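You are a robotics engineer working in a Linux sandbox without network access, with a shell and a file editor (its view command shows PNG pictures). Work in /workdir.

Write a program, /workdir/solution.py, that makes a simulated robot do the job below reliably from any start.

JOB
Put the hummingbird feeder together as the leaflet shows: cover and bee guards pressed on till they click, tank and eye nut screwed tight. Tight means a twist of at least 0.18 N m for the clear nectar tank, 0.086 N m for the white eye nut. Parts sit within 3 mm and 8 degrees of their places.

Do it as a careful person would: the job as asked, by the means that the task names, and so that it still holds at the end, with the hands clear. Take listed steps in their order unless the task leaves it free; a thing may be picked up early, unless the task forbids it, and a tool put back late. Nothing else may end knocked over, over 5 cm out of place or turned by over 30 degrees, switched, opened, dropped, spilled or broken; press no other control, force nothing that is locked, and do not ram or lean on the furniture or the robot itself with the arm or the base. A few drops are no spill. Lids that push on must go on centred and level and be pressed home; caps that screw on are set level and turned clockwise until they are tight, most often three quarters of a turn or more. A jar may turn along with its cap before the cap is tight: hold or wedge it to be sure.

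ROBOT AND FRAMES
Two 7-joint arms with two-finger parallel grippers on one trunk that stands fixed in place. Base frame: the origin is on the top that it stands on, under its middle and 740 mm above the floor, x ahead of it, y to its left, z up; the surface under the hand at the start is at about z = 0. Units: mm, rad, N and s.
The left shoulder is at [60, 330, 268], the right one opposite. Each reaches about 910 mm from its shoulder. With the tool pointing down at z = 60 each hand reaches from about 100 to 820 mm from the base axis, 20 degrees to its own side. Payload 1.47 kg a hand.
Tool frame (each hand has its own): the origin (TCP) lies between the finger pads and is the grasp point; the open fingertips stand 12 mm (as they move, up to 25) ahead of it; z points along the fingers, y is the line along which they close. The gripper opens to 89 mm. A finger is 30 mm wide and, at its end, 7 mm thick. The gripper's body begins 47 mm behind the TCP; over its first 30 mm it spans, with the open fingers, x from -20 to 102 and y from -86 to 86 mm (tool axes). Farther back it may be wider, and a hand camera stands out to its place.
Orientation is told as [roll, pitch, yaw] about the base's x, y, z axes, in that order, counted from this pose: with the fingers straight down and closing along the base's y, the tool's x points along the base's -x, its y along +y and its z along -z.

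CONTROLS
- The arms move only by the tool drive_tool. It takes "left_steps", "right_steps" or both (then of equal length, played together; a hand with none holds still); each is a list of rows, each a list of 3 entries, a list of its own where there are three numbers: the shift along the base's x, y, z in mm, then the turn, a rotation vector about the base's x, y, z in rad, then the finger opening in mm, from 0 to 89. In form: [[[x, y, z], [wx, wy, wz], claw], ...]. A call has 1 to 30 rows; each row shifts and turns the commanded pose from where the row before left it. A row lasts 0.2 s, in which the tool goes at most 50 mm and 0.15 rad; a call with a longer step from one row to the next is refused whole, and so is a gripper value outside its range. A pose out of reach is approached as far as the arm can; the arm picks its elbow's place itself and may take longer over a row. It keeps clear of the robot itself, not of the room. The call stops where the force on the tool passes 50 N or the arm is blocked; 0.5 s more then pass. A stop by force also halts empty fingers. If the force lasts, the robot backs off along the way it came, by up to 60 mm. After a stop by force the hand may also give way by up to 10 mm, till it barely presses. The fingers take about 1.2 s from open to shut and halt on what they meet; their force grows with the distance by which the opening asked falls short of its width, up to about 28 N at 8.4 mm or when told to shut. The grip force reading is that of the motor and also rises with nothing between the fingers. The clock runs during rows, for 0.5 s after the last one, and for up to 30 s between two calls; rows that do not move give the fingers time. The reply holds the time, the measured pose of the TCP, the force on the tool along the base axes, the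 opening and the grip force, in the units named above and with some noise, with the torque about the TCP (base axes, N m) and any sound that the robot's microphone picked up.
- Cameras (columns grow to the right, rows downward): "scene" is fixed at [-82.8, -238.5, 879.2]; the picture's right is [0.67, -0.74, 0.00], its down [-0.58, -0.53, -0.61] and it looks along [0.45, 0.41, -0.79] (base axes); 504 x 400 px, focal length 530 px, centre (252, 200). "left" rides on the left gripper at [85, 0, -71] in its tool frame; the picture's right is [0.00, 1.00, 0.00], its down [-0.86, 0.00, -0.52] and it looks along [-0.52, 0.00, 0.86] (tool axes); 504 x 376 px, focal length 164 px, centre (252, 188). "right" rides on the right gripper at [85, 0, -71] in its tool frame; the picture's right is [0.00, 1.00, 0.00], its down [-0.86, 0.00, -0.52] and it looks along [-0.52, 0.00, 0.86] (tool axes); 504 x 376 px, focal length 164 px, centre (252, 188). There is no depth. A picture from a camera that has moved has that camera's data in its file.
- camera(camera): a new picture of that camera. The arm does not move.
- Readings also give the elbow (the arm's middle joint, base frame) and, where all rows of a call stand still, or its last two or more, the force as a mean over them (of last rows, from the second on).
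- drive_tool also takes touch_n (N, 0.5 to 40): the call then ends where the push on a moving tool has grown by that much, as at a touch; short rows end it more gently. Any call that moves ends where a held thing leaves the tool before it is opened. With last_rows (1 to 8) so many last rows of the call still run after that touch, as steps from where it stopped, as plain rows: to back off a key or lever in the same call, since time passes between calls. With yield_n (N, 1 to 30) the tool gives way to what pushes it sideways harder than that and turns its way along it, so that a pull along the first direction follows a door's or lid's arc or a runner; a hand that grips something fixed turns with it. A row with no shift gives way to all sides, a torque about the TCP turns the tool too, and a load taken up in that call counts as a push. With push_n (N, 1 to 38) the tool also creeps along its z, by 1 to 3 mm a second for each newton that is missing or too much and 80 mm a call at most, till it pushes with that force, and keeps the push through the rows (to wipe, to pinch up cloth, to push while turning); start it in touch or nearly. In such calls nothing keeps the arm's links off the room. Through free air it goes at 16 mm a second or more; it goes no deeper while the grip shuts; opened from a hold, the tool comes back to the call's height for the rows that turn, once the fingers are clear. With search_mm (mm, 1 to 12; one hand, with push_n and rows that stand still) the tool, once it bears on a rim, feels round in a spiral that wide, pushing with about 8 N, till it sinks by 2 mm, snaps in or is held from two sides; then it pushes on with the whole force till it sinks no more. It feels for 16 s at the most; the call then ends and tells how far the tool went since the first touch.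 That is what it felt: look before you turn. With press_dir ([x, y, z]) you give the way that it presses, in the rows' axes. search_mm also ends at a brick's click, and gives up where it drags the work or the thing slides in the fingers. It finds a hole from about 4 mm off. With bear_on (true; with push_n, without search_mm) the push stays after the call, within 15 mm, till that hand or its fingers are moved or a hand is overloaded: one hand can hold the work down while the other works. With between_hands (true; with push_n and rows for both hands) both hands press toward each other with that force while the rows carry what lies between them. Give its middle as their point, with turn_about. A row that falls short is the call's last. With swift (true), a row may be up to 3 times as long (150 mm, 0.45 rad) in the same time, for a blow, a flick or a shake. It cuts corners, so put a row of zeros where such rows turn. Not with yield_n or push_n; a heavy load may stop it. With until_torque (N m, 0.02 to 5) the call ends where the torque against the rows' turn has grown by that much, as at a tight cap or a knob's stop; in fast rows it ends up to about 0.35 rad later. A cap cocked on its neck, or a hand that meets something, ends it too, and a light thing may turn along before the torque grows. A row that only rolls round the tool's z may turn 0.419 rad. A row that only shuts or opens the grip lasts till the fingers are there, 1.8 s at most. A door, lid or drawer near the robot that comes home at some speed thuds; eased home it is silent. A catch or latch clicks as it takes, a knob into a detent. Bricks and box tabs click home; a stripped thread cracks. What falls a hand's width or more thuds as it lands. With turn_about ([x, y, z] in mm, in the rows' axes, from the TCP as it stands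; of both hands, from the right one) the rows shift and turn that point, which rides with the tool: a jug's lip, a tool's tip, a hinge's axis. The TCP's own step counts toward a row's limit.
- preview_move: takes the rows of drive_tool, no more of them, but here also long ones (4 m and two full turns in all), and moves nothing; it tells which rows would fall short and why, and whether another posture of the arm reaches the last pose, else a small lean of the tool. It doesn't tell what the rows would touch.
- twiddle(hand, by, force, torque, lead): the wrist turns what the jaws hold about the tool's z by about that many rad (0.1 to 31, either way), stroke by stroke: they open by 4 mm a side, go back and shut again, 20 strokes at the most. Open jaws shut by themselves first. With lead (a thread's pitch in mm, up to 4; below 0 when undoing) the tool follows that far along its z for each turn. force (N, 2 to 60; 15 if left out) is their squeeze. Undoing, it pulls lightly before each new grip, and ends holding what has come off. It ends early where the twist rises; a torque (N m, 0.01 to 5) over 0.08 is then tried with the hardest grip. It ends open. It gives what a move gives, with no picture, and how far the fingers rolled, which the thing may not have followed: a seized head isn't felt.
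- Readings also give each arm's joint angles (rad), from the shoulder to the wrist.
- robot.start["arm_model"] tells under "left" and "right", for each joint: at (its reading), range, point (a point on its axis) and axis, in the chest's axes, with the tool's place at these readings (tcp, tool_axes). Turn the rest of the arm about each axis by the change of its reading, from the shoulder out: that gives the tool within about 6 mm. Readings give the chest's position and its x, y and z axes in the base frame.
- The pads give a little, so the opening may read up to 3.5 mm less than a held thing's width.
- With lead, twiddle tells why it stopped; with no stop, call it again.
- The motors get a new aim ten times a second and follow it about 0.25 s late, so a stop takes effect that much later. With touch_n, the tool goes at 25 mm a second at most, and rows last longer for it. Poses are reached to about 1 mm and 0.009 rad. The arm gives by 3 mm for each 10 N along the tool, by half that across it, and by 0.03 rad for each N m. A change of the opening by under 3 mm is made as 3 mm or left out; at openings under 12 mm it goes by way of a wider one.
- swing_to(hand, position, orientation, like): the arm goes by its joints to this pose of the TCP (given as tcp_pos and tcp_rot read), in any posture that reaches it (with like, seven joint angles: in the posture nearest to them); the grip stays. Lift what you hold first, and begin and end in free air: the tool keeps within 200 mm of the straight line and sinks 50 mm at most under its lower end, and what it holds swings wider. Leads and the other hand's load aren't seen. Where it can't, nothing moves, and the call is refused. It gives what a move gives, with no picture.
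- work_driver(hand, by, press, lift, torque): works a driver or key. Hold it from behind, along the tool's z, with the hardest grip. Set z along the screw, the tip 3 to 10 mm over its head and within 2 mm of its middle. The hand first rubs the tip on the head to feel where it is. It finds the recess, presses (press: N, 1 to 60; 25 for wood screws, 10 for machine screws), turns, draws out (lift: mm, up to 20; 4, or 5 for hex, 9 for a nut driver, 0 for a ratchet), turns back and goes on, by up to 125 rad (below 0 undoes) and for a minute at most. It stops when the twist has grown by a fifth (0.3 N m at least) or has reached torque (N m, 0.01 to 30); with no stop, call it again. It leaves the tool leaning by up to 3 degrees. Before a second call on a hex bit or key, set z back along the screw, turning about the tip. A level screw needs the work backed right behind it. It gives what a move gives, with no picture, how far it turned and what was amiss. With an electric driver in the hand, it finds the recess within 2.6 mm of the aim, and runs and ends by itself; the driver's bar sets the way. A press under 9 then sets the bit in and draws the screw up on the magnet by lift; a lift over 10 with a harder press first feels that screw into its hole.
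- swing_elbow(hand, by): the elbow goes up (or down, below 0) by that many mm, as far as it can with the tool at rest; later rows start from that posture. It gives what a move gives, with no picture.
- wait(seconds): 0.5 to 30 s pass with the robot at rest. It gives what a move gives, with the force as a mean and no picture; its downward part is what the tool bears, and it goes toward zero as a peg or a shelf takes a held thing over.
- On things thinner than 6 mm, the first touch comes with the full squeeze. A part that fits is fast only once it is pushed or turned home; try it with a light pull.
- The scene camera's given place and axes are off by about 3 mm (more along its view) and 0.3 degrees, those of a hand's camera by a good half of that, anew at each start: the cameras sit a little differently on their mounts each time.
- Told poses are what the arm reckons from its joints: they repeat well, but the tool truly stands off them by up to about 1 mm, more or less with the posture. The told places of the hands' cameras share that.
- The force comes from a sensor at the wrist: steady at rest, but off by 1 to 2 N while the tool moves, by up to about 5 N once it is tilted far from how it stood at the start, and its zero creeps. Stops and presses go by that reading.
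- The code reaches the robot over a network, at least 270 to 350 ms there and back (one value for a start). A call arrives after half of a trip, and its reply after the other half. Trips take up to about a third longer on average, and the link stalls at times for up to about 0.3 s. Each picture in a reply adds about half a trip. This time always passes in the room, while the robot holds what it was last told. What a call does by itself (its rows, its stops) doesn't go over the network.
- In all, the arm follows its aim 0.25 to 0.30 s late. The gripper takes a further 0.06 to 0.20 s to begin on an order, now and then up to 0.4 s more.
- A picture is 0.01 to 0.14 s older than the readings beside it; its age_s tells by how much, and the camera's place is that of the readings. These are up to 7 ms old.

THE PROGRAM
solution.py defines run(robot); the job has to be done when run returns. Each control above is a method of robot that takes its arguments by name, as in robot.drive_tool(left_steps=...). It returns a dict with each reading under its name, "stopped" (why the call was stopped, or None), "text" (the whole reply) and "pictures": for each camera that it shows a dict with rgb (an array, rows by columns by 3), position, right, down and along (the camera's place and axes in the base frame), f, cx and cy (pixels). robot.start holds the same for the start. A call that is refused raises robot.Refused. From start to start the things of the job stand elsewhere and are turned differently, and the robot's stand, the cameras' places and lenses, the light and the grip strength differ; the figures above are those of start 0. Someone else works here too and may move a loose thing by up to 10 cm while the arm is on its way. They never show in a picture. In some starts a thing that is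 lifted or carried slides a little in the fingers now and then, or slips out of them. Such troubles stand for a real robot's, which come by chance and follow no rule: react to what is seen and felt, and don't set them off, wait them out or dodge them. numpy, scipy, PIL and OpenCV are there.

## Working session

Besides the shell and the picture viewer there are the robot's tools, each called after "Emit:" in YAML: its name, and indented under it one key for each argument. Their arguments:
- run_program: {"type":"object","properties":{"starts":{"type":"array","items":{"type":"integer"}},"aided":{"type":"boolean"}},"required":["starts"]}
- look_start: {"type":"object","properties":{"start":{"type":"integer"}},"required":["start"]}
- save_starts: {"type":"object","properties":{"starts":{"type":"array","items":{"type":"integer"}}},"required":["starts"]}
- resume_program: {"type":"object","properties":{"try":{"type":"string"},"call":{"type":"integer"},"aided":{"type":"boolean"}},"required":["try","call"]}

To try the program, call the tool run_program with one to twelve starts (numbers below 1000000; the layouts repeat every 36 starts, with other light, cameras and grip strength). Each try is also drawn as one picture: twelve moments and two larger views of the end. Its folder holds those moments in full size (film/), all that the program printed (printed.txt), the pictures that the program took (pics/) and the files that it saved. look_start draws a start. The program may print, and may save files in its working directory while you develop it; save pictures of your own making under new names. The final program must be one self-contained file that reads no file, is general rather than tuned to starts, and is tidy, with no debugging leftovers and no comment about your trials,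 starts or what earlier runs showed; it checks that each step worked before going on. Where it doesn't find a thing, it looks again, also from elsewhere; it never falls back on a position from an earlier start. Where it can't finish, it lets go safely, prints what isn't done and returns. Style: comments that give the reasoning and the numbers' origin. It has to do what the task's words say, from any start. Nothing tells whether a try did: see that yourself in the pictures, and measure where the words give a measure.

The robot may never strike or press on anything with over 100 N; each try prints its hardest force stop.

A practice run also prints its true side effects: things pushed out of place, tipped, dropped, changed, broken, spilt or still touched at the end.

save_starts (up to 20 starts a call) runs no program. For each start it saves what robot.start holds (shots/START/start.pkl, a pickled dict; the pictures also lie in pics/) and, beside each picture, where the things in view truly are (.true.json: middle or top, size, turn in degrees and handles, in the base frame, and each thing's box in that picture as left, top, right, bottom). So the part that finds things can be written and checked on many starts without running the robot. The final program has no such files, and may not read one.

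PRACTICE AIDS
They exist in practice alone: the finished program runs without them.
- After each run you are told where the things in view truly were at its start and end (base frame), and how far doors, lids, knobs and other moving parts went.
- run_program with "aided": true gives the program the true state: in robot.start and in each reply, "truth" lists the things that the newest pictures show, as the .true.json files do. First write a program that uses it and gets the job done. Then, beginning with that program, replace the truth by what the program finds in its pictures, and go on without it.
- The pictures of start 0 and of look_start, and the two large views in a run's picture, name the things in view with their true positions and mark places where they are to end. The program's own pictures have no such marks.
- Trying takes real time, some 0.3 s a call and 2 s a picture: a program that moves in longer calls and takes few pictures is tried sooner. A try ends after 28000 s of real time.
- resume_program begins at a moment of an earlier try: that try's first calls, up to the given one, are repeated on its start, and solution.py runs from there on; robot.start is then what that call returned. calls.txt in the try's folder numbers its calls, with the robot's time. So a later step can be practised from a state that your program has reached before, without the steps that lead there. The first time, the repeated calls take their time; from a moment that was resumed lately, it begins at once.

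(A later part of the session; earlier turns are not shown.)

```bash
cd /workdir; cat src/80_job.py
```

```text
# ======================================================================================
# The job
# ======================================================================================

class Step:
    """One picture of the leaflet. seats: the part's poses on the cover. entry, lean: see Seat.
    proud: a part that first bears higher than this over its seat has missed the hole.
    press: the most (N) that it is pressed with in the grip to make it click.
    torque (N m), pitch: how tight it has to be screwed, and on what thread."""

    def __init__(self, kind, seats, entry, proud=3.5, lean=25 * DEG, press=0, torque=0.0, pitch=0.0):
        self.kind, self.seats, self.entry, self.proud, self.lean = kind, seats, entry, proud, lean
        self.press, self.torque, self.pitch = press, torque, pitch


def four_seats(radius, z):
    return [spin(EZ, k * PI / 2) @ pose((radius, 0, z)) for k in range(4)]


# Heights are those at which the parts come to rest. Both threads are 9 mm long.
STEPS = [Step(COVER, [np.eye(4)], 10, 6, lean=40 * DEG, press=48),
         Step(PERCH, four_seats(SOCKET_AT, DECK), 13, lean=32 * DEG),
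         Step(FLOWER, four_seats(TUBE_AT, DECK), 20),
         Step(GUARD, four_seats(TUBE_AT, DECK + 11.2), 9, press=30),
         Step(TANK, [pose(DECK * EZ)], 20, 12.5, torque=0.18, pitch=4.0),
         Step(HAT, [pose((DECK + TANK_TOP - 14) * EZ)], 61),
         Step(MOAT, [pose((DECK + TANK_TOP + 16) * EZ)], 33),
         Step(NUT, [pose((DECK + TANK_TOP + 38) * EZ)], 12, 12.5, torque=0.086, pitch=1.5)]
THREAD = 9.0

# The finished feeder's outline from above, perches included.
FOOTPRINT = np.concatenate([COVER.cloud] + [apply(S, PERCH.cloud) for S in STEPS[1].seats])[:, :2]
FOOTPRINT = FOOTPRINT[np.linalg.norm(FOOTPRINT, axis=1) > 64]
FOOTPRINT = FOOTPRINT[np.unique(np.round(FOOTPRINT / 3), axis=0, return_index=True)[1]]


def beside_feeder(thing, X):
    """How far, seen from above, a thing lies from the finished feeder with its cover at X."""
    cloud = apply(inv(X) @ thing.X, thing.kind.cloud)[:, :2]
    cloud = cloud[np.linalg.norm(cloud, axis=1) < 150]
    return float(np.linalg.norm(cloud[:, None] - FOOTPRINT, axis=2).min()) if len(cloud) else FAR


class Builder(Watcher):
    """Puts the feeder together."""

    def __init__(self, robot):
        super().__init__(robot)
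        self.barred = []        # tool poses at which a grip has failed
        self.detours = 0        # how often the next part has been set down on its way
        self.yaw = 0.0          # that the cover is to get
        self.doubts = []        # what is fitted but not as it should be

    # ---- What to do next -------------------------------------------------------------

    def base(self):
        """The basin, with or without its cover."""
        return self.feeder or self.find(BASIN)[0]

    def cover_pose(self):
        if self.feeder is not None:
            return self.feeder.X
        return pose(self.base().X[:3, 3] + COVER_SEAT * EZ, rot(EZ * self.yaw))

    def find(self, kind):
        """The loose parts of a kind, the best seen first; looks the table over if none is known."""
        for turn in (0.0, 0.35, -0.35):
            if self.scene.loose(kind):
                break
            self.survey(turn)
        if not self.scene.loose(kind):
            raise Trouble(f"no {kind.name} is to be found")
        return sorted(self.scene.loose(kind), key=lambda t: -t.rating)

    def free_seats(self, step):
        if step.kind is COVER:
            return [] if self.feeder else step.seats
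        taken = [t.seat for t in self.feeder_parts() if t.kind is step.kind]
        return [S for S in step.seats if all(norm((S - T)[:3, 3]) > 10 for T in taken)]

    def seats(self, step):
        X = self.cover_pose()
        return [Seat(step.kind, X @ S, step.entry, step.lean, step.torque > 0) for S in self.free_seats(step)]

    def strain(self, hand, points):
        """By how much places lie outside the ring in which an arm works most freely."""
        radius = np.linalg.norm((points - self.rig.arms[hand].shoulder)[..., :2], axis=-1)
        return np.maximum(np.abs(radius - 450) - 100, 0)

    def fitters(self):
        """The hand that reaches the feeder best, and the other if it does nearly as well."""
        strains = {hand: self.strain(hand, self.base().middle) for hand in HANDS}
        hands = sorted(HANDS, key=strains.get)
        return hands[:1 + int(strains[hands[1]] < strains[hands[0]] + 50)]

    def spots(self, kind, hand, count, without=None):
        """Free places on the table that this hand reaches, as does a hand that reaches the feeder."""
        scene, feeder = self.scene, self.base().middle
        x, y = (a.ravel() for a in np.meshgrid(np.arange(100, 800, 20.0), np.arange(-800, 800, 20.0)))
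        places = np.c_[x, y, 0 * x]
        size = kind.radius if kind is not TANK else 30
        free = np.linalg.norm(places - feeder * (1, 1, 0), axis=1) - 130
        for thing in scene.things:
            if thing is not without:
                free = np.minimum(free, box_distances(thing.kind.box, apply(inv(thing.X), places))[0])
        for foot in [arm.shoulder * (1, 1, 0) for arm in self.rig.arms.values()] + [np.zeros(3)]:
            free = np.minimum(free, np.linalg.norm(places - foot, axis=1) - 200)
        strain = self.strain(hand, places) + self.strain(self.fitters()[0], places)
        cost = np.maximum(size + 90 - free, 0) + 0.5 * strain + 0.05 * np.linalg.norm(places - feeder, axis=1)
        out = []
        for margin, k in itertools.product((70, 25), np.argsort(cost)):     # from the table's edge
            if len(out) == count:
                break
            if (free[k] > size + 12 and scene.on_table(places[k], size + margin)
                    and all(norm(places[k] - p) > 70 for p in out)):
                out.append(places[k])
        return out

    def plan(self, thing, goals_for, hands=HANDS):
        """The cheapest plan of either hand; goals_for(hand) gives the goals."""
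        best = None
        for hand in hands:
            goals = goals_for(hand)
            plan = goals and Planner(self.room(hand, thing), hand, thing.kind).plan(thing.X, goals, self.barred)
            if plan:
                plan.cost += 0.2 * (hand in self.aside) + 0.3 * (hand not in self.calibrated)
                best = plan if best is None or plan.cost < best.cost else best
        return best

    def plan_aside(self, thing, hands=HANDS):
        """A plan to a free place, lying as it is best fitted from, or else a step toward that."""
        kind, best = thing.kind, None
        now = kind.lie_of(thing.X)[0]
        lies = sorted(range(len(kind.lies)), key=lambda k: (k > 0, k == now, -kind.lies[k] @ kind.lies[0]))
        for count in (3, 10):
            for k in lies:
                plan = self.plan(thing, lambda hand: [Spot(kind, kind.lies[k], xy)
                                                      for xy in self.spots(kind, hand, count, thing)], hands)
                if plan:
                    plan.cost += 3.5 * (k > 0)      # about what taking it once more will cost
                    best = plan if best is None or plan.cost < best.cost else best
                if best and best.cost < 6:
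                    return best
            if best:
                break
        return best

    def plan_for(self, thing, step, hands=HANDS):
        """Straight to a seat, unless that is awkward and setting the part down first is not."""
        direct = step and self.plan(thing, lambda hand: self.seats(step),
                                    [hand for hand in self.fitters() if hand in hands])
        if direct and direct.cost < 3 + self.tries:
            return direct
        aside = self.plan_aside(thing, hands)
        return aside if not direct or (aside and aside.cost + 1 < direct.cost) else direct

    # ---- Taking and letting go -------------------------------------------------------

    def fetch(self, kind, step, only=None):
        """Takes a part of that kind, for the step's seats if it can be, else for a free place.
        Gives the plan; None if the only part that was wanted has gone."""
        thing, looked = only, {}
        for _ in range(8):
            if thing in self.scene.things and (thing is only or thing in looked):
                things = [thing]
            elif only is not None:
                return None
            else:       # those nearest to the feeder would be in the way later
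                things = self.find(kind)[:kind.count]
                things.sort(key=lambda t: norm(t.middle - self.base().middle))
            # The hand that has just looked at it has the first say.
            plans = ((t, looked.get(t) in HANDS and self.plan_for(t, step, [looked[t]]) or self.plan_for(t, step))
                     for t in things)
            thing, plan = next(((t, p) for t, p in plans if p), (things[0], None))
            self.note("plan", kind.name, thing.X, plan)
            if plan is None:
                if looked.get(thing) == "afresh":
                    return self.fetch_neighbour(thing, step)
                looked[thing], thing.range = "afresh", np.inf       # its pose may be mistaken
                self.look_round(thing.middle)
            elif isinstance(plan.goal, Seat) and plan.hand not in self.calibrated:
                self.calibrate(plan.hand, self.base())
            elif looked.get(thing) == plan.hand:
                self.take(thing, plan)
                return plan
            else:
                before = thing.middle
                self.inspect(plan.hand, thing, plan.pick)
                looked[thing] = plan.hand if norm(thing.middle - before) < 25 else None
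        raise Trouble(f"the {kind.name} could not be taken")

    def fetch_neighbour(self, thing, step):
        """Where the hand can't get at a part, it clears away the nearest other one."""
        def distance(t):
            return box_distances(t.kind.box, apply(inv(t.X), thing.middle[None]))[0, 0]

        near = [t for kind in PARTS[1:] for t in self.scene.loose(kind) if t is not thing and distance(t) < 130]
        neighbour = step and next((t for t in sorted(near, key=distance) if self.plan_aside(t)), None)
        if not neighbour:
            raise Trouble(f"there is no way to take the {thing.kind.name}")
        return self.fetch(neighbour.kind, None, neighbour)

    def stand_off(self, kind, G, width):
        """How far back along its fingers the hand is free of a part that it holds at G."""
        nearest = apply(inv(G), kind.hull)[:, 2].min()
        return float(np.clip(tip_z(open_for(width)) - nearest + 6, 12, 45))

    def take(self, thing, plan):
        rig, hand, kind = self.rig, plan.hand, thing.kind
        rig.fingers(hand, open_for(plan.width))
        before = backed(plan.pick, self.stand_off(kind, plan.G, plan.width))
        if not self.visit(hand, before) or not rig.in_reach(hand, rig.rows(hand, [plan.pick, plan.lifted])):
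            self.barred.append(plan.pick)
            raise Trouble(f"the {hand} hand can't get at the {kind.name}")
        rig.settle_at(hand, before)
        thing.range = np.inf        # from here on it may have been disturbed
        stopped = rig.drive(hand, [plan.pick], mm=4, touch_n=5)
        if not stopped:
            rig.settle_at(hand, plan.pick, 0.6)
            rig.fingers(hand, 0)
        if stopped or not -4 < rig.opening(hand) - plan.width < 2:
            self.barred.append(plan.pick)
            rig.fingers(hand, open_for(plan.width))
            rig.drive(hand, [before])
            raise Trouble(f"the grip on the {kind.name} failed")
        # The pads centre the part and square it up; what is left of the hand's error stays.
        off = (inv(plan.pick) @ rig.tool(hand))[:3, 3]
        self.load = Load(hand, kind, plan.G @ pose(off * (1, 0, 1)), plan.width, thing.X)
        self.scene.things.remove(thing)
        self.move(hand, [plan.lifted], mm=11)

    def let_go(self):
        """Opens the fingers a little and draws them back; gives the part as it was left."""
        rig, load, self.load = self.rig, self.load, None
        thing = Thing(load.kind, rig.tool(load.hand) @ inv(load.G))
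        self.scene.things.append(thing)
        rig.fingers(load.hand, open_for(load.width))
        back = backed(rig.tool(load.hand), self.stand_off(load.kind, load.G, load.width))
        rig.drive(load.hand, [back], mm=15)
        return thing

    def lower(self, T, below, force):
        """Sinks till it bears with that force, at most so far below pose T; False if it doesn't."""
        rig, hand = self.rig, self.load.hand
        at = rig.tool(hand)
        stopped = rig.drive(hand, [shifted(at, (T[2, 3] - below - at[2, 3]) * EZ)], mm=1.5, touch_n=force)
        if stopped and "force on the tool changed" not in stopped:
            raise Trouble(f"setting the {self.load.kind.name} down was stopped ({stopped})")
        return bool(stopped)

    def bring_over(self, T, height):
        above = shifted(T, height * EZ)
        self.travel(self.load.hand, above)
        self.rig.settle_at(self.load.hand, above)

    def rest_for(self, goals, like):
        """The best pose for the load at one of the goals; of equals, the one most like a pose."""
        load = self.load
        planner = Planner(self.room(load.hand), load.hand, load.kind, 0.0)
        rests = [planner.best_rest(goal, load.G, load.width, like=like) + (goal,) for goal in goals]
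        cost, rest, goal = min(rests, key=lambda r: r[0], default=(np.inf, None, None))
        return rest, goal

    def free_rest(self):
        """Where the load can be left: lying as well as this grip allows, or else where it lay."""
        load, kind = self.load, self.load.kind
        places = self.spots(kind, load.hand, 8)
        lies = sorted(kind.lies, key=lambda d: Spot(kind, d, (0, 0)).lean(load.G) - (d is kind.lies[0]))
        back = [Seat(kind, load.origin, LIFT, twins=False)]
        for goals in [[Spot(kind, d, xy) for xy in places] for d in lies] + [back]:
            rest, goal = self.rest_for(goals, None)
            if rest is not None:
                return rest, goal
        raise Trouble(f"there is no place for the {kind.name}")

    def put_down(self, plan=None):
        """Sets the load down, once a look has shown that the place is still free."""
        load, kind = self.load, self.load.kind
        for attempt in range(3):
            rest, goal = self.free_rest() if attempt or plan is None else (plan.rest, plan.goal)
            near, T = apply(rest, kind.middle), rest @ load.G
            pictures = self.look(load.hand, near * (1, 1, 0), 20, T[2, 3] + 60, T)
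            self.scene.update(pictures, near, 150)
            rest, goal = self.rest_for([goal], rest)
            if rest is not None and (isinstance(goal, Seat) or self.room(load.hand).gap(rest, kind.box) > 5):
                drop = apply(rest, kind.hull)[:, 2].min()
                self.bring_over(rest @ load.G, goal.entry)
                self.lower(rest @ load.G, 0 if drop > 0.2 else 5, 3)
                return self.let_go()
        raise Trouble(f"the {kind.name} could not be set down")

    # ---- Fitting ---------------------------------------------------------------------

    def measure_base(self, hand, like, height):
        """Looks at the feeder from that TCP height, and follows it if it has been moved."""
        for _ in range(3):
            base = self.base()
            mark = self.landmark() or base
            near = mark.middle
            pictures = self.look(hand, near, mark.kind.radius, height - near[2], like, self.feeder_parts() + [base])
            if self.feeder is None:
                self.scene.update(pictures, near, 200, base)
                found = bool(self.scene.loose(BASIN))
            else:
                found = self.measure_feeder(pictures)
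                if found:
                    self.scene.update(pictures, self.feeder.middle, 170)
            if found and norm((self.base().middle - near)[:2]) < 25:
                return pictures
        raise Trouble("the feeder is not to be found")

    def fit_on(self, step, plan):
        """Takes the load to its seat and makes it fast; where it won't go in, puts it down."""
        rig, load, hand, rest = self.rig, self.load, plan.hand, plan.rest
        for _ in range(3):
            before, T = self.cover_pose(), rest @ load.G
            self.measure_base(hand, T, T[2, 3] + step.entry + 35)
            rest, seat = self.rest_for(self.seats(step), self.cover_pose() @ inv(before) @ rest)
            if rest is None or (load.slid and step.torque and self.tries < 6):
                break
            T = rest @ load.G
            self.bring_over(T, step.entry + 6)
            rig.sounds.clear()
            load.weight = rig.read(hand, "contact_force")[2]
            entered = self.slide_in(step, T) or self.caught()
            if entered and (not step.torque or self.screw(step)):
                self.press(hand, step.press)
                thing = self.let_go()
                if step.kind is GUARD and not self.clicked():
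                    self.press_on_top(hand, thing)
                if step.press and not self.clicked():
                    raise Trouble(f"the {step.kind.name} did not click")
                self.check_seat(hand, step, thing, inv(self.cover_pose()) @ rest)
                return
            self.rise(hand, T[2, 3] + step.entry + 10)
            if load.slid:
                break
        self.put_down()

    def slide_in(self, step, T):
        """Lowers the load into its seat, feeling for the hole if it bears on the rim."""
        rig, hand = self.rig, self.load.hand

        def is_in():
            return rig.tool(hand)[2, 3] - T[2, 3] <= step.proud or self.clicked()

        if not self.lower(T, 10, 7):
            return False
        self.note("touch", step.kind.name, (rig.tool(hand) - T)[:3, 3])
        if not is_in():
            rig.stand(hand, 3, push_n=9, search_mm=3, press_dir=[0, 0, -1])
            if not is_in():     # it may have found the hole and be jammed in it
                rig.drive(hand, [shifted(rig.tool(hand), 4 * EZ)])
                if not self.lower(T, 10, 7):
                    return False
            self.note("after search", (rig.tool(hand) - T)[:3, 3])
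        return is_in()

    def caught(self):
        """Pulls lightly: a load that has caught brings the feeder's weight (1.8 N and more) with
        it, and is then set down again."""
        rig, load = self.rig, self.load
        rig.play(load.hand, rig.slide(load.hand, 7 * EZ, 3) + rig.still(load.hand, 3))
        extra = load.weight - rig.read(load.hand, "contact_force")[2]
        self.note("pull", extra)
        if extra > 0.9:
            rig.play(load.hand, rig.slide(load.hand, -6 * EZ, 4))
        return extra > 0.9

    def clicked(self):
        return any("snap" in sound or "click" in sound for sound in self.rig.sounds)

    def hold_back(self, hand, start):
        """Under load the arm creeps outward and would drag the feeder; this shift undoes that.
        The arm gives by 0.15 mm for each newton across the tool."""
        off = start - self.rig.tool(hand)[:3, 3] + 0.15 * self.rig.read(hand, "contact_force")
        return np.clip(off, -2, 2) * (1, 1, 0)

    def press(self, hand, most):
        """Pushes harder and harder till the click is heard. Past the 38 N that push_n goes to,
        each mm that the arm is told to sink adds 2.2 N."""
        rig, start = self.rig, self.rig.tool(hand)[:3, 3]
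        for push in (15, 22, 30, 38, 42, 45, 48):
            if self.clicked() or push > most:
                break
            back = self.hold_back(hand, start)
            if push <= 38:
                rig.play(hand, rig.slide(hand, back, 5), push_n=push, press_dir=[0, 0, -1])
            else:
                sink = np.clip((push - rig.read(hand, "contact_force")[2]) / 2.2, 0, 2.5)
                rig.play(hand, rig.slide(hand, back - sink * EZ, 2) + rig.still(hand, 2))
            self.note("press", push, rig.tool(hand)[:3, 3] - start, rig.read(hand, "contact_force"), rig.sounds)

    def press_on_top(self, hand, guard):
        """The pads can't push as hard as the shut fingertips can."""
        rig, at = self.rig, self.rig.tool(hand)
        top = apply(guard.X, (0, 0, 15.6))
        T = turned(at, align(at[:3, 2], -EZ), at[:3, 3])
        T[:3, 3] = top + (tip_z(0) + 12) * EZ
        self.rise(hand, T[2, 3])
        rig.fingers(hand, 0)
        rig.drive(hand, [T])
        rig.settle_at(hand, T)
        rig.drive(hand, [shifted(T, -20 * EZ)], mm=1.5, touch_n=3)
        self.press(hand, 48)
        rig.play(hand, rig.slide(hand, 35 * EZ, 4))

    def roll(self, hand):
        return self.rig.arms[hand].polar(self.rig.tool(hand), self.rig.joints(hand))[3]

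    def turn(self, hand, angle, row, shift=np.zeros(3), **options):
        """Turns the tool clockwise in rows of that many rad; gives the reason if it was stopped."""
        count = math.ceil(abs(angle) / row)
        rows = [[(shift / count).tolist(), [0, 0, -angle / count], 0]] * count
        return self.rig.play(hand, rows, **options)

    def screw(self, step):
        """Turns the load clockwise, stroke by stroke, till it has 1.5 times the twist asked for.
        False: it has not caught the thread, or was cocked and has been turned back."""
        rig, hand = self.rig, self.load.hand
        start, zeros = rig.tool(hand)[:3, 3], [rig.twist(hand)]
        length = 2 * PI * THREAD / step.pitch
        total, best, push = 0.0, 0.0, 90 * step.torque
        slow = 0        # how many more short turns are made before it is taken to run freely again
        for _ in range(70):
            if self.roll(hand) < -2.1 - 0.5 * bool(slow) or not self.holds():
                if len(zeros) == 1 and not (self.holds() and self.caught()):
                    return False
                zeros.append(self.regrip(start - min(total / length, 1) * THREAD * EZ))
            before = self.roll(hand)
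            if slow:
                # The feeder is held by its friction on the table: about 16 mm times the push.
                self.turn(hand, 0.06, 0.015, self.hold_back(hand, start), push_n=min(push, 36))
                slow, push = slow - 1, push + 2
            elif self.turn(hand, before + 2.5, 0.2, push_n=7, until_torque=0.6 * step.torque):
                slow = 7        # with so light a push the feeder turns along before harm is done
            total += before - self.roll(hand)
            twist = rig.twist(hand) - np.mean(zeros[-4:])
            self.note("twist", twist, total, slow, rig.tool(hand)[:3, 3], rig.read(hand, "contact_force"))
            slow = max(slow, 3 * (twist > 0.6 * step.torque))
            if slow and total < 2.0:
                self.turn(hand, -total - 0.3, 0.1)
                return False
            best = max(best, twist)
            if best > 1.5 * step.torque or push > 60 or total > 1.6 * length:
                break
        if best < 1.1 * step.torque:
            self.doubts.append(f"the {step.kind.name} is not tight ({best:.2f} N m)")
        return True

    def regrip(self, place):
        """Lets go, winds the wrist back and grips again there; gives the torque sensor's zero."""
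        rig, load, hand = self.rig, self.load, self.load.hand
        at, angle = rig.tool(hand), PI if load.kind.fold else 1.45 * PI
        at = turned(at, align(at[:3, 2], -EZ), at[:3, 3])
        again = pose(place, rot(angle * EZ) @ at[:3, :3])
        # The fingers have to clear the nut's eye, and the palm the tank's stem.
        rig.asked[hand] = open_for(max(load.width, 29))
        up = [shifted(turned(at, a * EZ, at[:3, 3]), 8 * EZ) for a in (0, angle / 2, angle)]
        rig.play(hand, rig.still(hand, 1) + rig.rows(hand, up[:1])
                 + rig.rows(hand, up[1:], rad=0.4, start=up[0]) + rig.rows(hand, [again], start=up[-1]))
        rig.settle_at(hand, again, 1.0)
        zero = rig.twist(hand)
        rig.fingers(hand, 0)
        if not self.holds():
            raise Trouble(f"the {load.kind.name} has come off its thread")
        return zero

    def check_seat(self, hand, step, thing, place):
        """Looks whether the part is in its seat; if not, it is looked for like a fallen one."""
        scene, kind = self.scene, step.kind
        if kind is COVER:
            scene.things.remove(self.base())
            thing.kind, thing.X, self.feeder = BOWL, upright(thing.X, COVER_SEAT), thing
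        else:
            thing.seat, thing.X = place, self.feeder.X @ place
        top = max(apply(t.X, t.kind.hull)[:, 2].max() for t in self.feeder_parts())
        pictures = self.measure_base(hand, self.rig.tool(hand), top + 55)
        if kind is not COVER:
            others = [t for t in scene.things if t is not thing]
            X, found = fit(kind, thing.X, pictures, (2, 2, 4, 0.1, 0.1, 0.2), (4, 2, 1.5), others=others)
            overlap = match(kind, [thing.X], thing.middle, 2, scene.masks(kind, thing.middle, pictures, others))[0][0]
            self.note("seated", kind.name, (X - thing.X)[:3, 3], kind.turn_between(X, thing.X) / DEG, found, overlap)
            if found < 0.5 and overlap < 0.3 and not (step.press or step.torque):
                scene.things.remove(thing)
                self.lost = thing.middle
                raise Trouble(f"the {kind.name} is not in its seat")
        self.tries, self.detours, self.barred = 0, 0, []

    def make_room(self, width):
        """Moves away the parts that are within that width of where the feeder will be. Before
        the cover is on, it is first given the turn that keeps the feeder clearest of all else."""
        for _ in range(6):
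            base = self.base()
            things = [t for t in self.scene.things
                      if t is not base and t.seat is None and t.kind is not COVER]
            if self.feeder is None:
                def crowding(yaw):
                    X = pose(base.X[:3, 3], rot(EZ * yaw))
                    return sum((1 if t.kind in PARTS else 3) * max(25 - beside_feeder(t, X), 0) ** 2
                               for t in things)
                self.yaw = min(np.arange(0, 90, 5) * DEG, key=crowding)
            close = [t for t in things if t.kind in PARTS and beside_feeder(t, self.cover_pose()) < width]
            if not close:
                return
            plan = self.fetch(close[0].kind, None, close[0])
            if plan:
                self.put_down(plan)

    def advance(self, step):
        """One try at bringing one part of the step nearer to its seat."""
        if TANK in self.scene.missing():        # standing, it is tall enough to be in the arms' way
            self.find(TANK)
        if self.detours == 3:       # something may be in the hand's way at the seat
            self.detours += 1
            self.make_room(35)
        elif step.kind is COVER and self.tries < 3:
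            self.make_room(10)
        plan = self.fetch(step.kind, step)
        if plan and isinstance(plan.goal, Seat):
            self.fit_on(step, plan)
        elif plan:
            self.detours += 1
            self.put_down(plan)

    def recover(self):
        """After trouble: looks where a part has fallen, and frees the hands."""
        rig, load = self.rig, self.load
        if load is not None and not self.holds():
            self.load, self.lost = None, rig.tool(load.hand)[:3, 3]
        if self.lost is not None:
            near, self.lost = self.lost, None
            self.look_round(near)
        if self.load is not None:
            self.put_down()

    def finish(self):
        """Sets down what is still held, right where it is if need be, and parks both hands."""
        rig, load = self.rig, self.load
        if load is not None:
            at = rig.tool(load.hand)
            rig.drive(load.hand, [shifted(at, -at[2, 3] * EZ)], mm=5, touch_n=3)
            self.let_go()
        for hand in HANDS:
            try:
                self.step_aside(hand)
            except Trouble as trouble:
                print(f"Trouble: {trouble}.")

    def next_step(self):
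        return next((step for step in STEPS if self.free_seats(step)), None)

    def prepare(self):
        self.find_leaflet()
        self.get_ready()
        self.survey()

    def build(self):
        while self.next_step() and self.tries < 10 and self.bumps < 3:
            self.tries += 1
            try:
                self.recover()
                self.advance(self.next_step())
            except Trouble as trouble:
                print(f"Trouble: {trouble}.")
        self.finish()
```

```bash
cd /workdir; cat src/70_move.py src/75_look.py; cat src/50_rig.py
```

```text
# ======================================================================================
# Moving about
# ======================================================================================

class Trouble(Exception):
    """A step has not worked. It may be tried again after a new look."""


class Load:
    """A part in a hand. G: the tool's pose in the part's frame. origin: where it lay."""

    def __init__(self, hand, kind, G, width, origin):
        self.hand, self.kind, self.G, self.width, self.origin = hand, kind, G, width, origin
        self.slid = False       # whether it has been seen to move between the pads
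        self.weight = 0.0       # the upward force read just before it was lowered to its seat


HIGH = 350.0        # a tool at this height clears the leaflet (265 mm) and the finished feeder


class Mover:
    """Takes the hands from place to place, one at a time while the other waits aside."""

    def __init__(self, robot):
        self.rig, self.scene = Rig(robot), Scene()
        self.load = None            # the Load while a part is held
        self.aside = set()          # the hands that are parked
        self.bumps = 0              # moves that were stopped by a force
        self.lost = None            # a place where things have to be looked at anew

    def room(self, hand, without=None, now=False):
        """The room with the other arm as it stands now, or else as it will stand once parked."""
        rig, idle = self.rig, other(hand)
        q = rig.joints(idle)
        if not now and idle not in self.aside:
            q = next((rig.arms[idle].posture(T) for T in self.parking_places(idle)), q)
        return Room(rig.arms[hand], np.r_[MAST, rig.arms[idle].balls(q)],
                    [t for t in self.scene.things if t is not without], self.scene.leaflet)

    def state(self, hand):
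        """The opening that the fingers have or are going to, and the hand's load."""
        load = self.load if self.load is not None and self.load.hand == hand else None
        return max(self.rig.asked[hand], self.rig.opening(hand)), load

    def holds(self):
        """The pads give, so the opening may read 3.5 mm less than the part is wide."""
        return self.rig.opening(self.load.hand) > max(self.load.width - 5, 1.2)

    def move(self, hand, poses, **options):
        """A drive that has to arrive."""
        stopped = self.rig.drive(hand, poses, **options)
        self.check_arrival(hand, poses[-1], stopped)

    def check_arrival(self, hand, goal, stopped):
        if self.state(hand)[1] is not None and not self.holds():
            raise Trouble(f"the {self.load.kind.name} has slipped out")
        # The arm may still be on its way, or have been sprung by a push when it set out.
        for again in (lambda: self.rig.stand(hand, 3), lambda: self.rig.drive(hand, [goal], mm=4)):
            if not stopped and 3 < norm((goal - self.rig.tool(hand))[:3, 3]) < 20:
                stopped = again()
        off = inv(goal) @ self.rig.tool(hand)
        if "force" in (stopped or ""):
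            self.bumps, self.lost = self.bumps + 1, self.rig.tool(hand)[:3, 3]
        if stopped or norm(off[:3, 3]) > 4 or norm(rotvec(off)) > 0.06:
            raise Trouble(f"the {hand} hand did not arrive ({stopped or 'out of reach'})")

    def rise(self, hand, z):
        T = self.rig.tool(hand)
        if T[2, 3] < z - 2:
            self.rig.drive(hand, [shifted(T, (z - T[2, 3]) * EZ)])

    def elbow_up(self, hand):
        rig = self.rig
        if not rig.arms[hand].is_up(rig.joints(hand), 24 * DEG):
            rig.call("swing_elbow", hand=hand, by=400)

    def right_posture(self, hand):
        """Brings the arm into the postures that the planning counts on, by its joints if need be.
        Such a swing may sink by 50 mm and stray by 200 mm, so it is made high up."""
        rig, arm = self.rig, self.rig.arms[hand]
        self.elbow_up(hand)
        if arm.is_up(rig.joints(hand), 45 * DEG):
            return
        azimuth, radius, _, roll, *_ = arm.polar(rig.tool(hand))
        if not self.follow_route(hand, arm.pose_at(azimuth, np.clip(radius, 330, 550), HIGH + 90, roll)):
            self.rise(hand, HIGH + 90)
        room = self.room(hand, now=True)
        poses = [arm.pose_at(arm.side * a * DEG, 380, HIGH + 90) for a in (0, 30, -30, 60)]
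        for T in sorted(poses, key=lambda T: -min(room.behind(T[:3, 3]), 250)):
            try:
                rig.call("swing_to", hand=hand, position=T[:3, 3].tolist(), like=arm.posture(T).tolist(),
                         orientation=Rotation.from_matrix(T[:3, :3] @ DOWN).as_euler("xyz").tolist())
                return
            except rig.robot.Refused:
                continue

    def get_ready(self):
        """Lifts both hands and turns their last joints away from the ends of their range."""
        for hand in HANDS:
            self.rise(hand, HIGH)
            arm = self.rig.arms[hand]
            at = arm.polar(self.rig.tool(hand), self.rig.joints(hand))
            self.rig.drive(hand, [arm.pose_at(*at[:3], np.clip(at[3], -1.8, 1.8))])
            self.right_posture(hand)

    def parking_places(self, hand):
        """High up, and as far from the other arm as the railing allows."""
        arm = self.rig.arms[hand]
        room = Room(arm, MAST, [], self.scene.leaflet)
        for azimuth, radius in itertools.product((60, 85, 110, 135, 35, 15, 0, -15), (400, 330, 270)):
            T = arm.pose_at(arm.side * azimuth * DEG, radius, HIGH)
            if room.allows(T, 89.0):
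                yield T

    def step_aside(self, hand):
        if hand not in self.aside:
            self.right_posture(hand)
            if any(self.follow_route(hand, T) for T in itertools.islice(self.parking_places(hand), 5)):
                self.aside.add(hand)

    def visit(self, hand, goal, opening=None):
        """Takes a hand to a pose, where empty fingers get that opening; False if there is no way."""
        self.step_aside(other(hand))
        self.aside.discard(hand)
        self.right_posture(hand)
        return self.follow_route(hand, goal, opening if self.state(hand)[1] is None else None)

    def can_look_from(self, room, hand, T):
        """Empty fingers are opened wide for a picture."""
        opening, load = self.state(hand)
        return room.allows(T, 89.0 if load is None else opening, load)

    def travel(self, hand, goal):
        if not self.visit(hand, goal):
            raise Trouble(f"there is no free way for the {hand} hand")

    def follow_route(self, hand, goal, opening=None):
        """Takes the first free way that the robot's own preview passes; False if there is none."""
        rig = self.rig
        router = Router(self.room(hand, now=True), rig.tool(hand), rig.joints(hand), goal, *self.state(hand))
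        for legs in router.ways():
            stride = max(2, math.ceil(sum(map(len, legs)) / (ROWS - len(legs))))
            rows = rig.rows(hand, [T for leg in legs for T in leg[::-stride][::-1]], np.inf, np.inf)
            if len(rows) > 1 and not rig.in_reach(hand, rows):
                continue
            rows, at = [], None
            for leg in legs:        # a still row at each corner keeps the arm from cutting it
                rows += rig.still(hand, int(at is not None)) + rig.rows(hand, leg, start=at)
                at = leg[-1]
            if opening not in (None, rig.asked[hand]):
                rig.asked[hand] = opening
                rows += rig.still(hand, 1)
            self.check_arrival(hand, goal, rig.play(hand, rows))
            self.elbow_up(hand)
            return True
        return False


# ======================================================================================
# Looking
# ======================================================================================

# Azimuth from the shoulder (degrees, toward the arm's own side), radius and outward lean. The
# upright views cover the table up to the arm's foot, the leaning ones all that it can reach.
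SURVEY = ((55, 380, 0), (55, 540, 0.5), (5, 540, 0.5), (5, 380, 0), (-45, 380, 0), (-45, 540, 0.5))


class Watcher(Mover):
    """Takes the hand cameras to where they see what is needed."""

    def __init__(self, robot):
        super().__init__(robot)
        self.feeder = None          # the covered basin, once the cover is on
        self.calibrated = set()
        self.tries = 0              # since the last part was fitted; each looks from another side

    def picture(self, hand):
        picture = self.rig.picture(hand)
        picture.table = self.scene.table
        load = self.state(hand)[1]
        if load is not None:
            picture.own.append((load.kind.mesh, picture.tool @ inv(load.G)))
        return picture

    def follow_load(self, pictures):
        """Sees whether the part has slid or pivoted between the pads, and follows it if so."""
        load, kind = self.load, self.load.kind
        views, X = [p.in_hand() for p in pictures[-2:]], inv(load.G)
        stays = fit(kind, X, views, (0.3, 0.3, 0.5, 0.01, 0.01, 0.01), (1.5,))[1]
        Y, found = fit(kind, X, views, (2, 0.3, 5, 0.01, 0.15, 0.02), (8, 5, 3, 2, 1.5))
        # Along the line of sight the fit is unsure, so only what moves in the picture counts.
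        moved = np.linalg.norm(views[0].project(apply(Y, kind.cloud)) - views[0].project(apply(X, kind.cloud)), axis=1).mean()
        self.note("held", kind.name, apply(Y, kind.middle) - apply(X, kind.middle),
                  rotvec(Y @ inv(X)) / DEG, "moved", moved, "found", stays, found)
        if moved > 3 and found > max(0.5, stays + 0.2):
            self.note("SLIP")
            load.G, load.slid = inv(Y), True
            for picture in pictures:
                picture.own[1] = (kind.mesh, picture.tool @ Y)

    def note(self, *words):
        pass

    def find_leaflet(self):
        rig, shots = self.rig, self.rig.robot.start["pictures"]
        pictures = [rig.picture(hand, shots[hand]) for hand in HANDS]
        self.scene.leaflet = find_leaflet(pictures + [Picture(shots["scene"], rig.shapes())])

    def survey(self, turn=0.0):
        """Looks the whole table over with both hands, then closer wherever a patch is in doubt."""
        scene, pictures = self.scene, []
        for hand in HANDS:
            arm = self.rig.arms[hand]
            for azimuth, radius, lean in SURVEY:
                for z, less in itertools.product((300, HIGH), (0, 70, 140)):
                    T = arm.pose_at(arm.side * azimuth * DEG + turn, radius - less, z, 0, 0, -lean)
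                    if self.can_look_from(self.room(hand), hand, T):
                        if self.visit(hand, T, 89.0):
                            pictures.append(self.picture(hand))
                        break
        if scene.leaflet is None:
            scene.leaflet = find_leaflet(pictures)
        scene.chart_table(pictures)
        scene.update(pictures, TABLE_MIDDLE, 900)
        for colour, near in list(scene.hints):
            if any(kind.colour == colour for kind in scene.missing()):
                self.look_round(near)

    def viewpoints(self, hand, near, clear, like, others):
        """Pairs of tool poses from which the camera sees a place from two sides, the TCP at least
        `clear` away from it. The first is nearly over it. The second has it between the fingers,
        if possible with the tool turned like the pose given."""
        room, arm, load = self.room(hand), self.rig.arms[hand], self.state(hand)[1]
        clouds = [apply(t.X, t.kind.cloud) for t in others if t.middle[2] > near[2] + 15]

        def serves(T):
            eye = apply(T, CAMERA)
            return (all(segment_distances(eye, near, cloud).min() > 3 for cloud in clouds)
                    and (segment_distances(eye, near, room.fixed[:, :3]) > room.fixed[:, 3]).all()
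                    and self.can_look_from(room, hand, T))

        leans = [(0, 0)] + [size * level(a * PI / 4)[1::-1] for size in (-0.4, -0.8)
                            for a in (0, 4, 1, -1, 2, -2, 3, -3)]
        turns = [arm.pose_at(heading(near - arm.shoulder), 0, 0, roll, *lean)[:3, :3]
                 for lean in leans for roll in np.roll((0, 1.5, -1.5, 2.6, -2.6), 1 - self.tries)]
        ways = [] if like is None else [(more, like[:3, :3]) for more in (0, 25, 60)]
        for more, R in ways + list(itertools.product((0, 60, 130, 230), turns)):
            T = backed(pose(near, R), clear + more)
            flat = rot(align(R[:, 2], -EZ)) @ R
            offsets = [(-85, 0), (-60, 60), (-60, -60), (0, 75), (0, -75)]
            if load is not None and load.kind.radius > 35:     # a wide load hides what is under it
                T, offsets = shifted(T, flat @ (-95, 0, 0)), [(0, 70), (0, -70)]
            if serves(T):
                yield from itertools.islice(((U, T) for U in (shifted(T, flat @ (x, y, 0)) for x, y in offsets)
                                             if serves(U)), 1)

    def look(self, hand, near, size, clear, like=None, past=()):
        """Two or more close pictures that show a place of that size; past: things that may hide it."""
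        pictures, others = [], [t for t in self.scene.things if t not in past]
        for pair in itertools.islice(self.viewpoints(hand, near, clear, like, others), 6):
            pictures += [self.picture(hand) for T in pair if self.visit(hand, T, 89.0)]
            if len(self.scene.views(near + 0.5 * size * PROBES, pictures, others)) > 1:
                if self.state(hand)[1] is not None:
                    self.follow_load(pictures)
                return pictures
        raise Trouble(f"the {hand} hand can't get a view")

    def look_round(self, near):
        """Brings what is known round a place up to date, with whichever hand gets there."""
        clear = 240 if TANK in self.scene.missing() else 130      # it may stand there, 175 mm tall
        near = near * (1, 1, 0) + 10 * EZ
        past = [t for t in self.scene.things if norm((t.middle - near)[:2]) < t.kind.radius + 15]
        for hand in sorted(HANDS, key=lambda h: abs(norm(near - self.rig.arms[h].shoulder) - 520)):
            try:
                self.scene.update(self.look(hand, near, 20, clear, past=past), near, 220)
                return
            except Trouble:
                continue

    def inspect(self, hand, thing, like=None):
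        """Measures a loose thing from close by; forgets it if it is no longer there."""
        top = apply(thing.X, thing.kind.hull)[:, 2].max()
        clear = max(top - thing.middle[2] + 55, 1.3 * thing.kind.radius)
        pictures = self.look(hand, thing.middle, thing.kind.radius, clear, like, [thing])
        self.scene.update(pictures, thing.middle, 180, thing)

    def calibrate(self, hand, thing):
        """A camera sits up to 3 mm off its told place. That error turns with the hand while the
        basin stays, so pictures from all round it tell the two apart."""
        arm, pictures = self.rig.arms[hand], []
        near = thing.middle
        top = max(apply(t.X, t.kind.hull)[:, 2].max() for t in self.feeder_parts() + [thing])
        for roll, back in ((-2.4, 0), (-1.2, 75), (0, 0), (1.2, 75), (2.4, 0)):
            for z in top + np.array([80, 130, 200]):
                T = pose((near[0], near[1], z), arm.pose_at(heading(near - arm.shoulder), 0, 0, roll)[:3, :3])
                T = T @ pose((-back, 0, 0))
                if self.room(hand).allows(T, 89):
                    if self.visit(hand, T, 89.0):
                        pictures.append(self.picture(hand))
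                    break
        others = [t for t in self.scene.things if t is not thing]
        mount, X = self.rig.mounts[hand], upright(thing.X, COVER_SEAT * (thing.kind is BOWL))
        for reaches in ((8, 6, 4), (3, 2, 1.5)):
            X, found = fit(thing.kind, X, pictures, (5, 5, 0.3, 0.002, 0.002, 0.1), reaches, None, others, mount)
        self.note("mount", hand, mount * (1, 1, 1, 1000, 1000, 1000), found, len(pictures), X)
        if len(pictures) < 3 or found < 0.6:
            mount[:] = 0
            raise Trouble(f"the {hand} camera could not be calibrated")
        self.calibrated.add(hand)

    def feeder_parts(self):
        return [t for t in self.scene.things if t.seat is not None or t is self.feeder]

    def set_feeder(self, X):
        self.feeder.X = X
        for thing in self.scene.things:
            if thing.seat is not None:
                thing.X = X @ thing.seat

    def landmark(self):
        """The part by which the feeder is found: the cover, till the hat hides it."""
        return next((t for t in self.feeder_parts() if t.kind is HAT), self.feeder)

    def measure_feeder(self, pictures):
        """Finds the feeder again, since pushing drags it. Gives whether it was found."""
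        scene, parts, mark = self.scene, self.feeder_parts(), self.landmark()
        others = [t for t in scene.things if t is not mark and (t not in parts or mark is self.feeder)]
        spread = (4, 4, 1.0, 0.003, 0.003, 0.1) if mark is self.feeder else (4, 4, 2, 0.03, 0.03, 0.001)
        X, found = fit(mark.kind, mark.X, pictures, spread, others=others)
        self.note("feeder", mark.kind.name, X, found)
        if found < 0.65:
            near = mark.middle
            guesses = [turned(mark.X, a * EZ, near) for a in np.arange(-45, 45, 6 if mark.kind.fold else 90) * DEG * bool(mark.kind.fold)]
            loose = [t for t in others if t not in parts]
            for _, Y in match(mark.kind, guesses, near, 120, scene.masks(mark.kind, near, pictures, loose))[:3]:
                shift = Y @ inv(mark.X)
                moved = [Thing(t.kind, shift @ t.X) for t in others if t in parts]
                Y, better = fit(mark.kind, Y, pictures, spread, others=loose + moved)
                if better > found:
                    X, found = Y, better
            self.note("feeder again", X, found)
        if found < 0.5:
            return False
        if mark is self.feeder:
            self.set_feeder(upright(X, COVER_SEAT))
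        else:       # what matters then is the stem, which the hat's hub is round
            hub = (0, 0, 30)
            self.set_feeder(shifted(self.feeder.X, (apply(X, hub) - apply(mark.X, hub)) * (1, 1, 0)))
        return True


# ======================================================================================
# The robot's controls
# ======================================================================================

ROW_MM, ROW_RAD, ROWS = 48.0, 0.145, 30      # just under drive_tool's limits


class Rig:
    """Sends calls to the robot and keeps the newest readings."""

    def __init__(self, robot):
        self.robot, self.reply = robot, dict(robot.start)
        self.arms = {hand: Arm(robot.start, hand) for hand in HANDS}
        self.mounts = {hand: np.zeros(6) for hand in HANDS}
        self.asked = {hand: float(robot.start[hand + "_opening"]) for hand in HANDS}
        self.sounds = []

    def call(self, control, **arguments):
        self.reply.update(getattr(self.robot, control)(**arguments))
        self.sounds += re.findall(r"heard: (.*)", self.reply["text"])
        return self.reply

    def read(self, hand, name):
        return np.array(self.reply[hand + "_" + name], float)

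    def tool(self, hand):
        return pose(self.read(hand, "tcp_pos"),
                    Rotation.from_euler("xyz", self.read(hand, "tcp_rot")).as_matrix() @ DOWN)

    def joints(self, hand):
        return self.read(hand, "joint angles")

    def opening(self, hand):
        return float(self.read(hand, "opening"))

    def shapes(self, hand=None):
        """The robot as balls, widened to take in its cables, without the hand that looks."""
        wider = np.outer(LINK_OF > 0, (0, 0, 0, 16))
        return np.concatenate([MAST] + [(arm.balls(self.joints(h)) + wider)[(LINK_OF < 5) | (h != hand)]
                                        for h, arm in self.arms.items()])

    def picture(self, hand, shot=None):
        shot = shot or self.call("camera", camera=hand)["pictures"][hand]
        return Picture(shot, self.shapes(hand), self.tool(hand), self.opening(hand), self.mounts[hand])

    def rows(self, hand, poses, mm=ROW_MM, rad=ROW_RAD, start=None):
        """The rows that lead through the poses, from start or else from the measured pose."""
        out, at = [], self.tool(hand) if start is None else start
        for T in poses:
            shift, turn = T[:3, 3] - at[:3, 3], rotvec(T[:3, :3] @ at[:3, :3].T)
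            n = max(1, math.ceil(norm(shift) / mm), math.ceil(norm(turn) / rad))
            out += [[(shift / n).tolist(), (turn / n).tolist(), self.asked[hand]]] * n
            at = T
        return out

    def slide(self, hand, by, count):
        return [[(np.asarray(by, float) / count).tolist(), [0, 0, 0], self.asked[hand]] for _ in range(count)]

    def still(self, hand, count):
        return self.slide(hand, (0, 0, 0), count)

    def in_reach(self, hand, rows):
        try:
            return "fall short" not in self.call("preview_move", **{hand + "_steps": rows})["text"]
        except self.robot.Refused:
            return False

    def play(self, hand, rows, **options):
        """Runs rows; gives the reason if they were stopped."""
        for first in range(0, len(rows), ROWS):
            stopped = self.call("drive_tool", **{hand + "_steps": rows[first:first + ROWS]},
                                **options)["stopped"]
            if stopped:
                return stopped
        return None

    def drive(self, hand, poses, mm=ROW_MM, rad=ROW_RAD, **options):
        return self.play(hand, self.rows(hand, poses, mm, rad), **options)

    def stand(self, hand, count, **options):
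        return self.play(hand, self.still(hand, count), **options)

    def fingers(self, hand, opening):
        self.asked[hand] = float(np.clip(opening, 0, 89))
        self.stand(hand, 1)

    def settle_at(self, hand, T, within=0.45):
        """A move ends up to 1 mm off, by chance; it is repeated till it ends nearer."""
        for _ in range(4):
            at = self.tool(hand)
            off = (at - T)[:3, 3]
            if norm(off[:2]) < within and abs(off[2]) < 1.2 and norm(rotvec(inv(T) @ at)) < 0.015:
                return
            self.drive(hand, [T])

    def twist(self, hand):
        """The torque about the vertical on the resting tool: the mean of the last reading and a
        new one, each good to 0.01 N m."""
        last = self.read(hand, "ft_torque")[2]
        return float(last + self.call("wait", seconds=0.5)[hand + "_ft_torque"][2]) / 2
```

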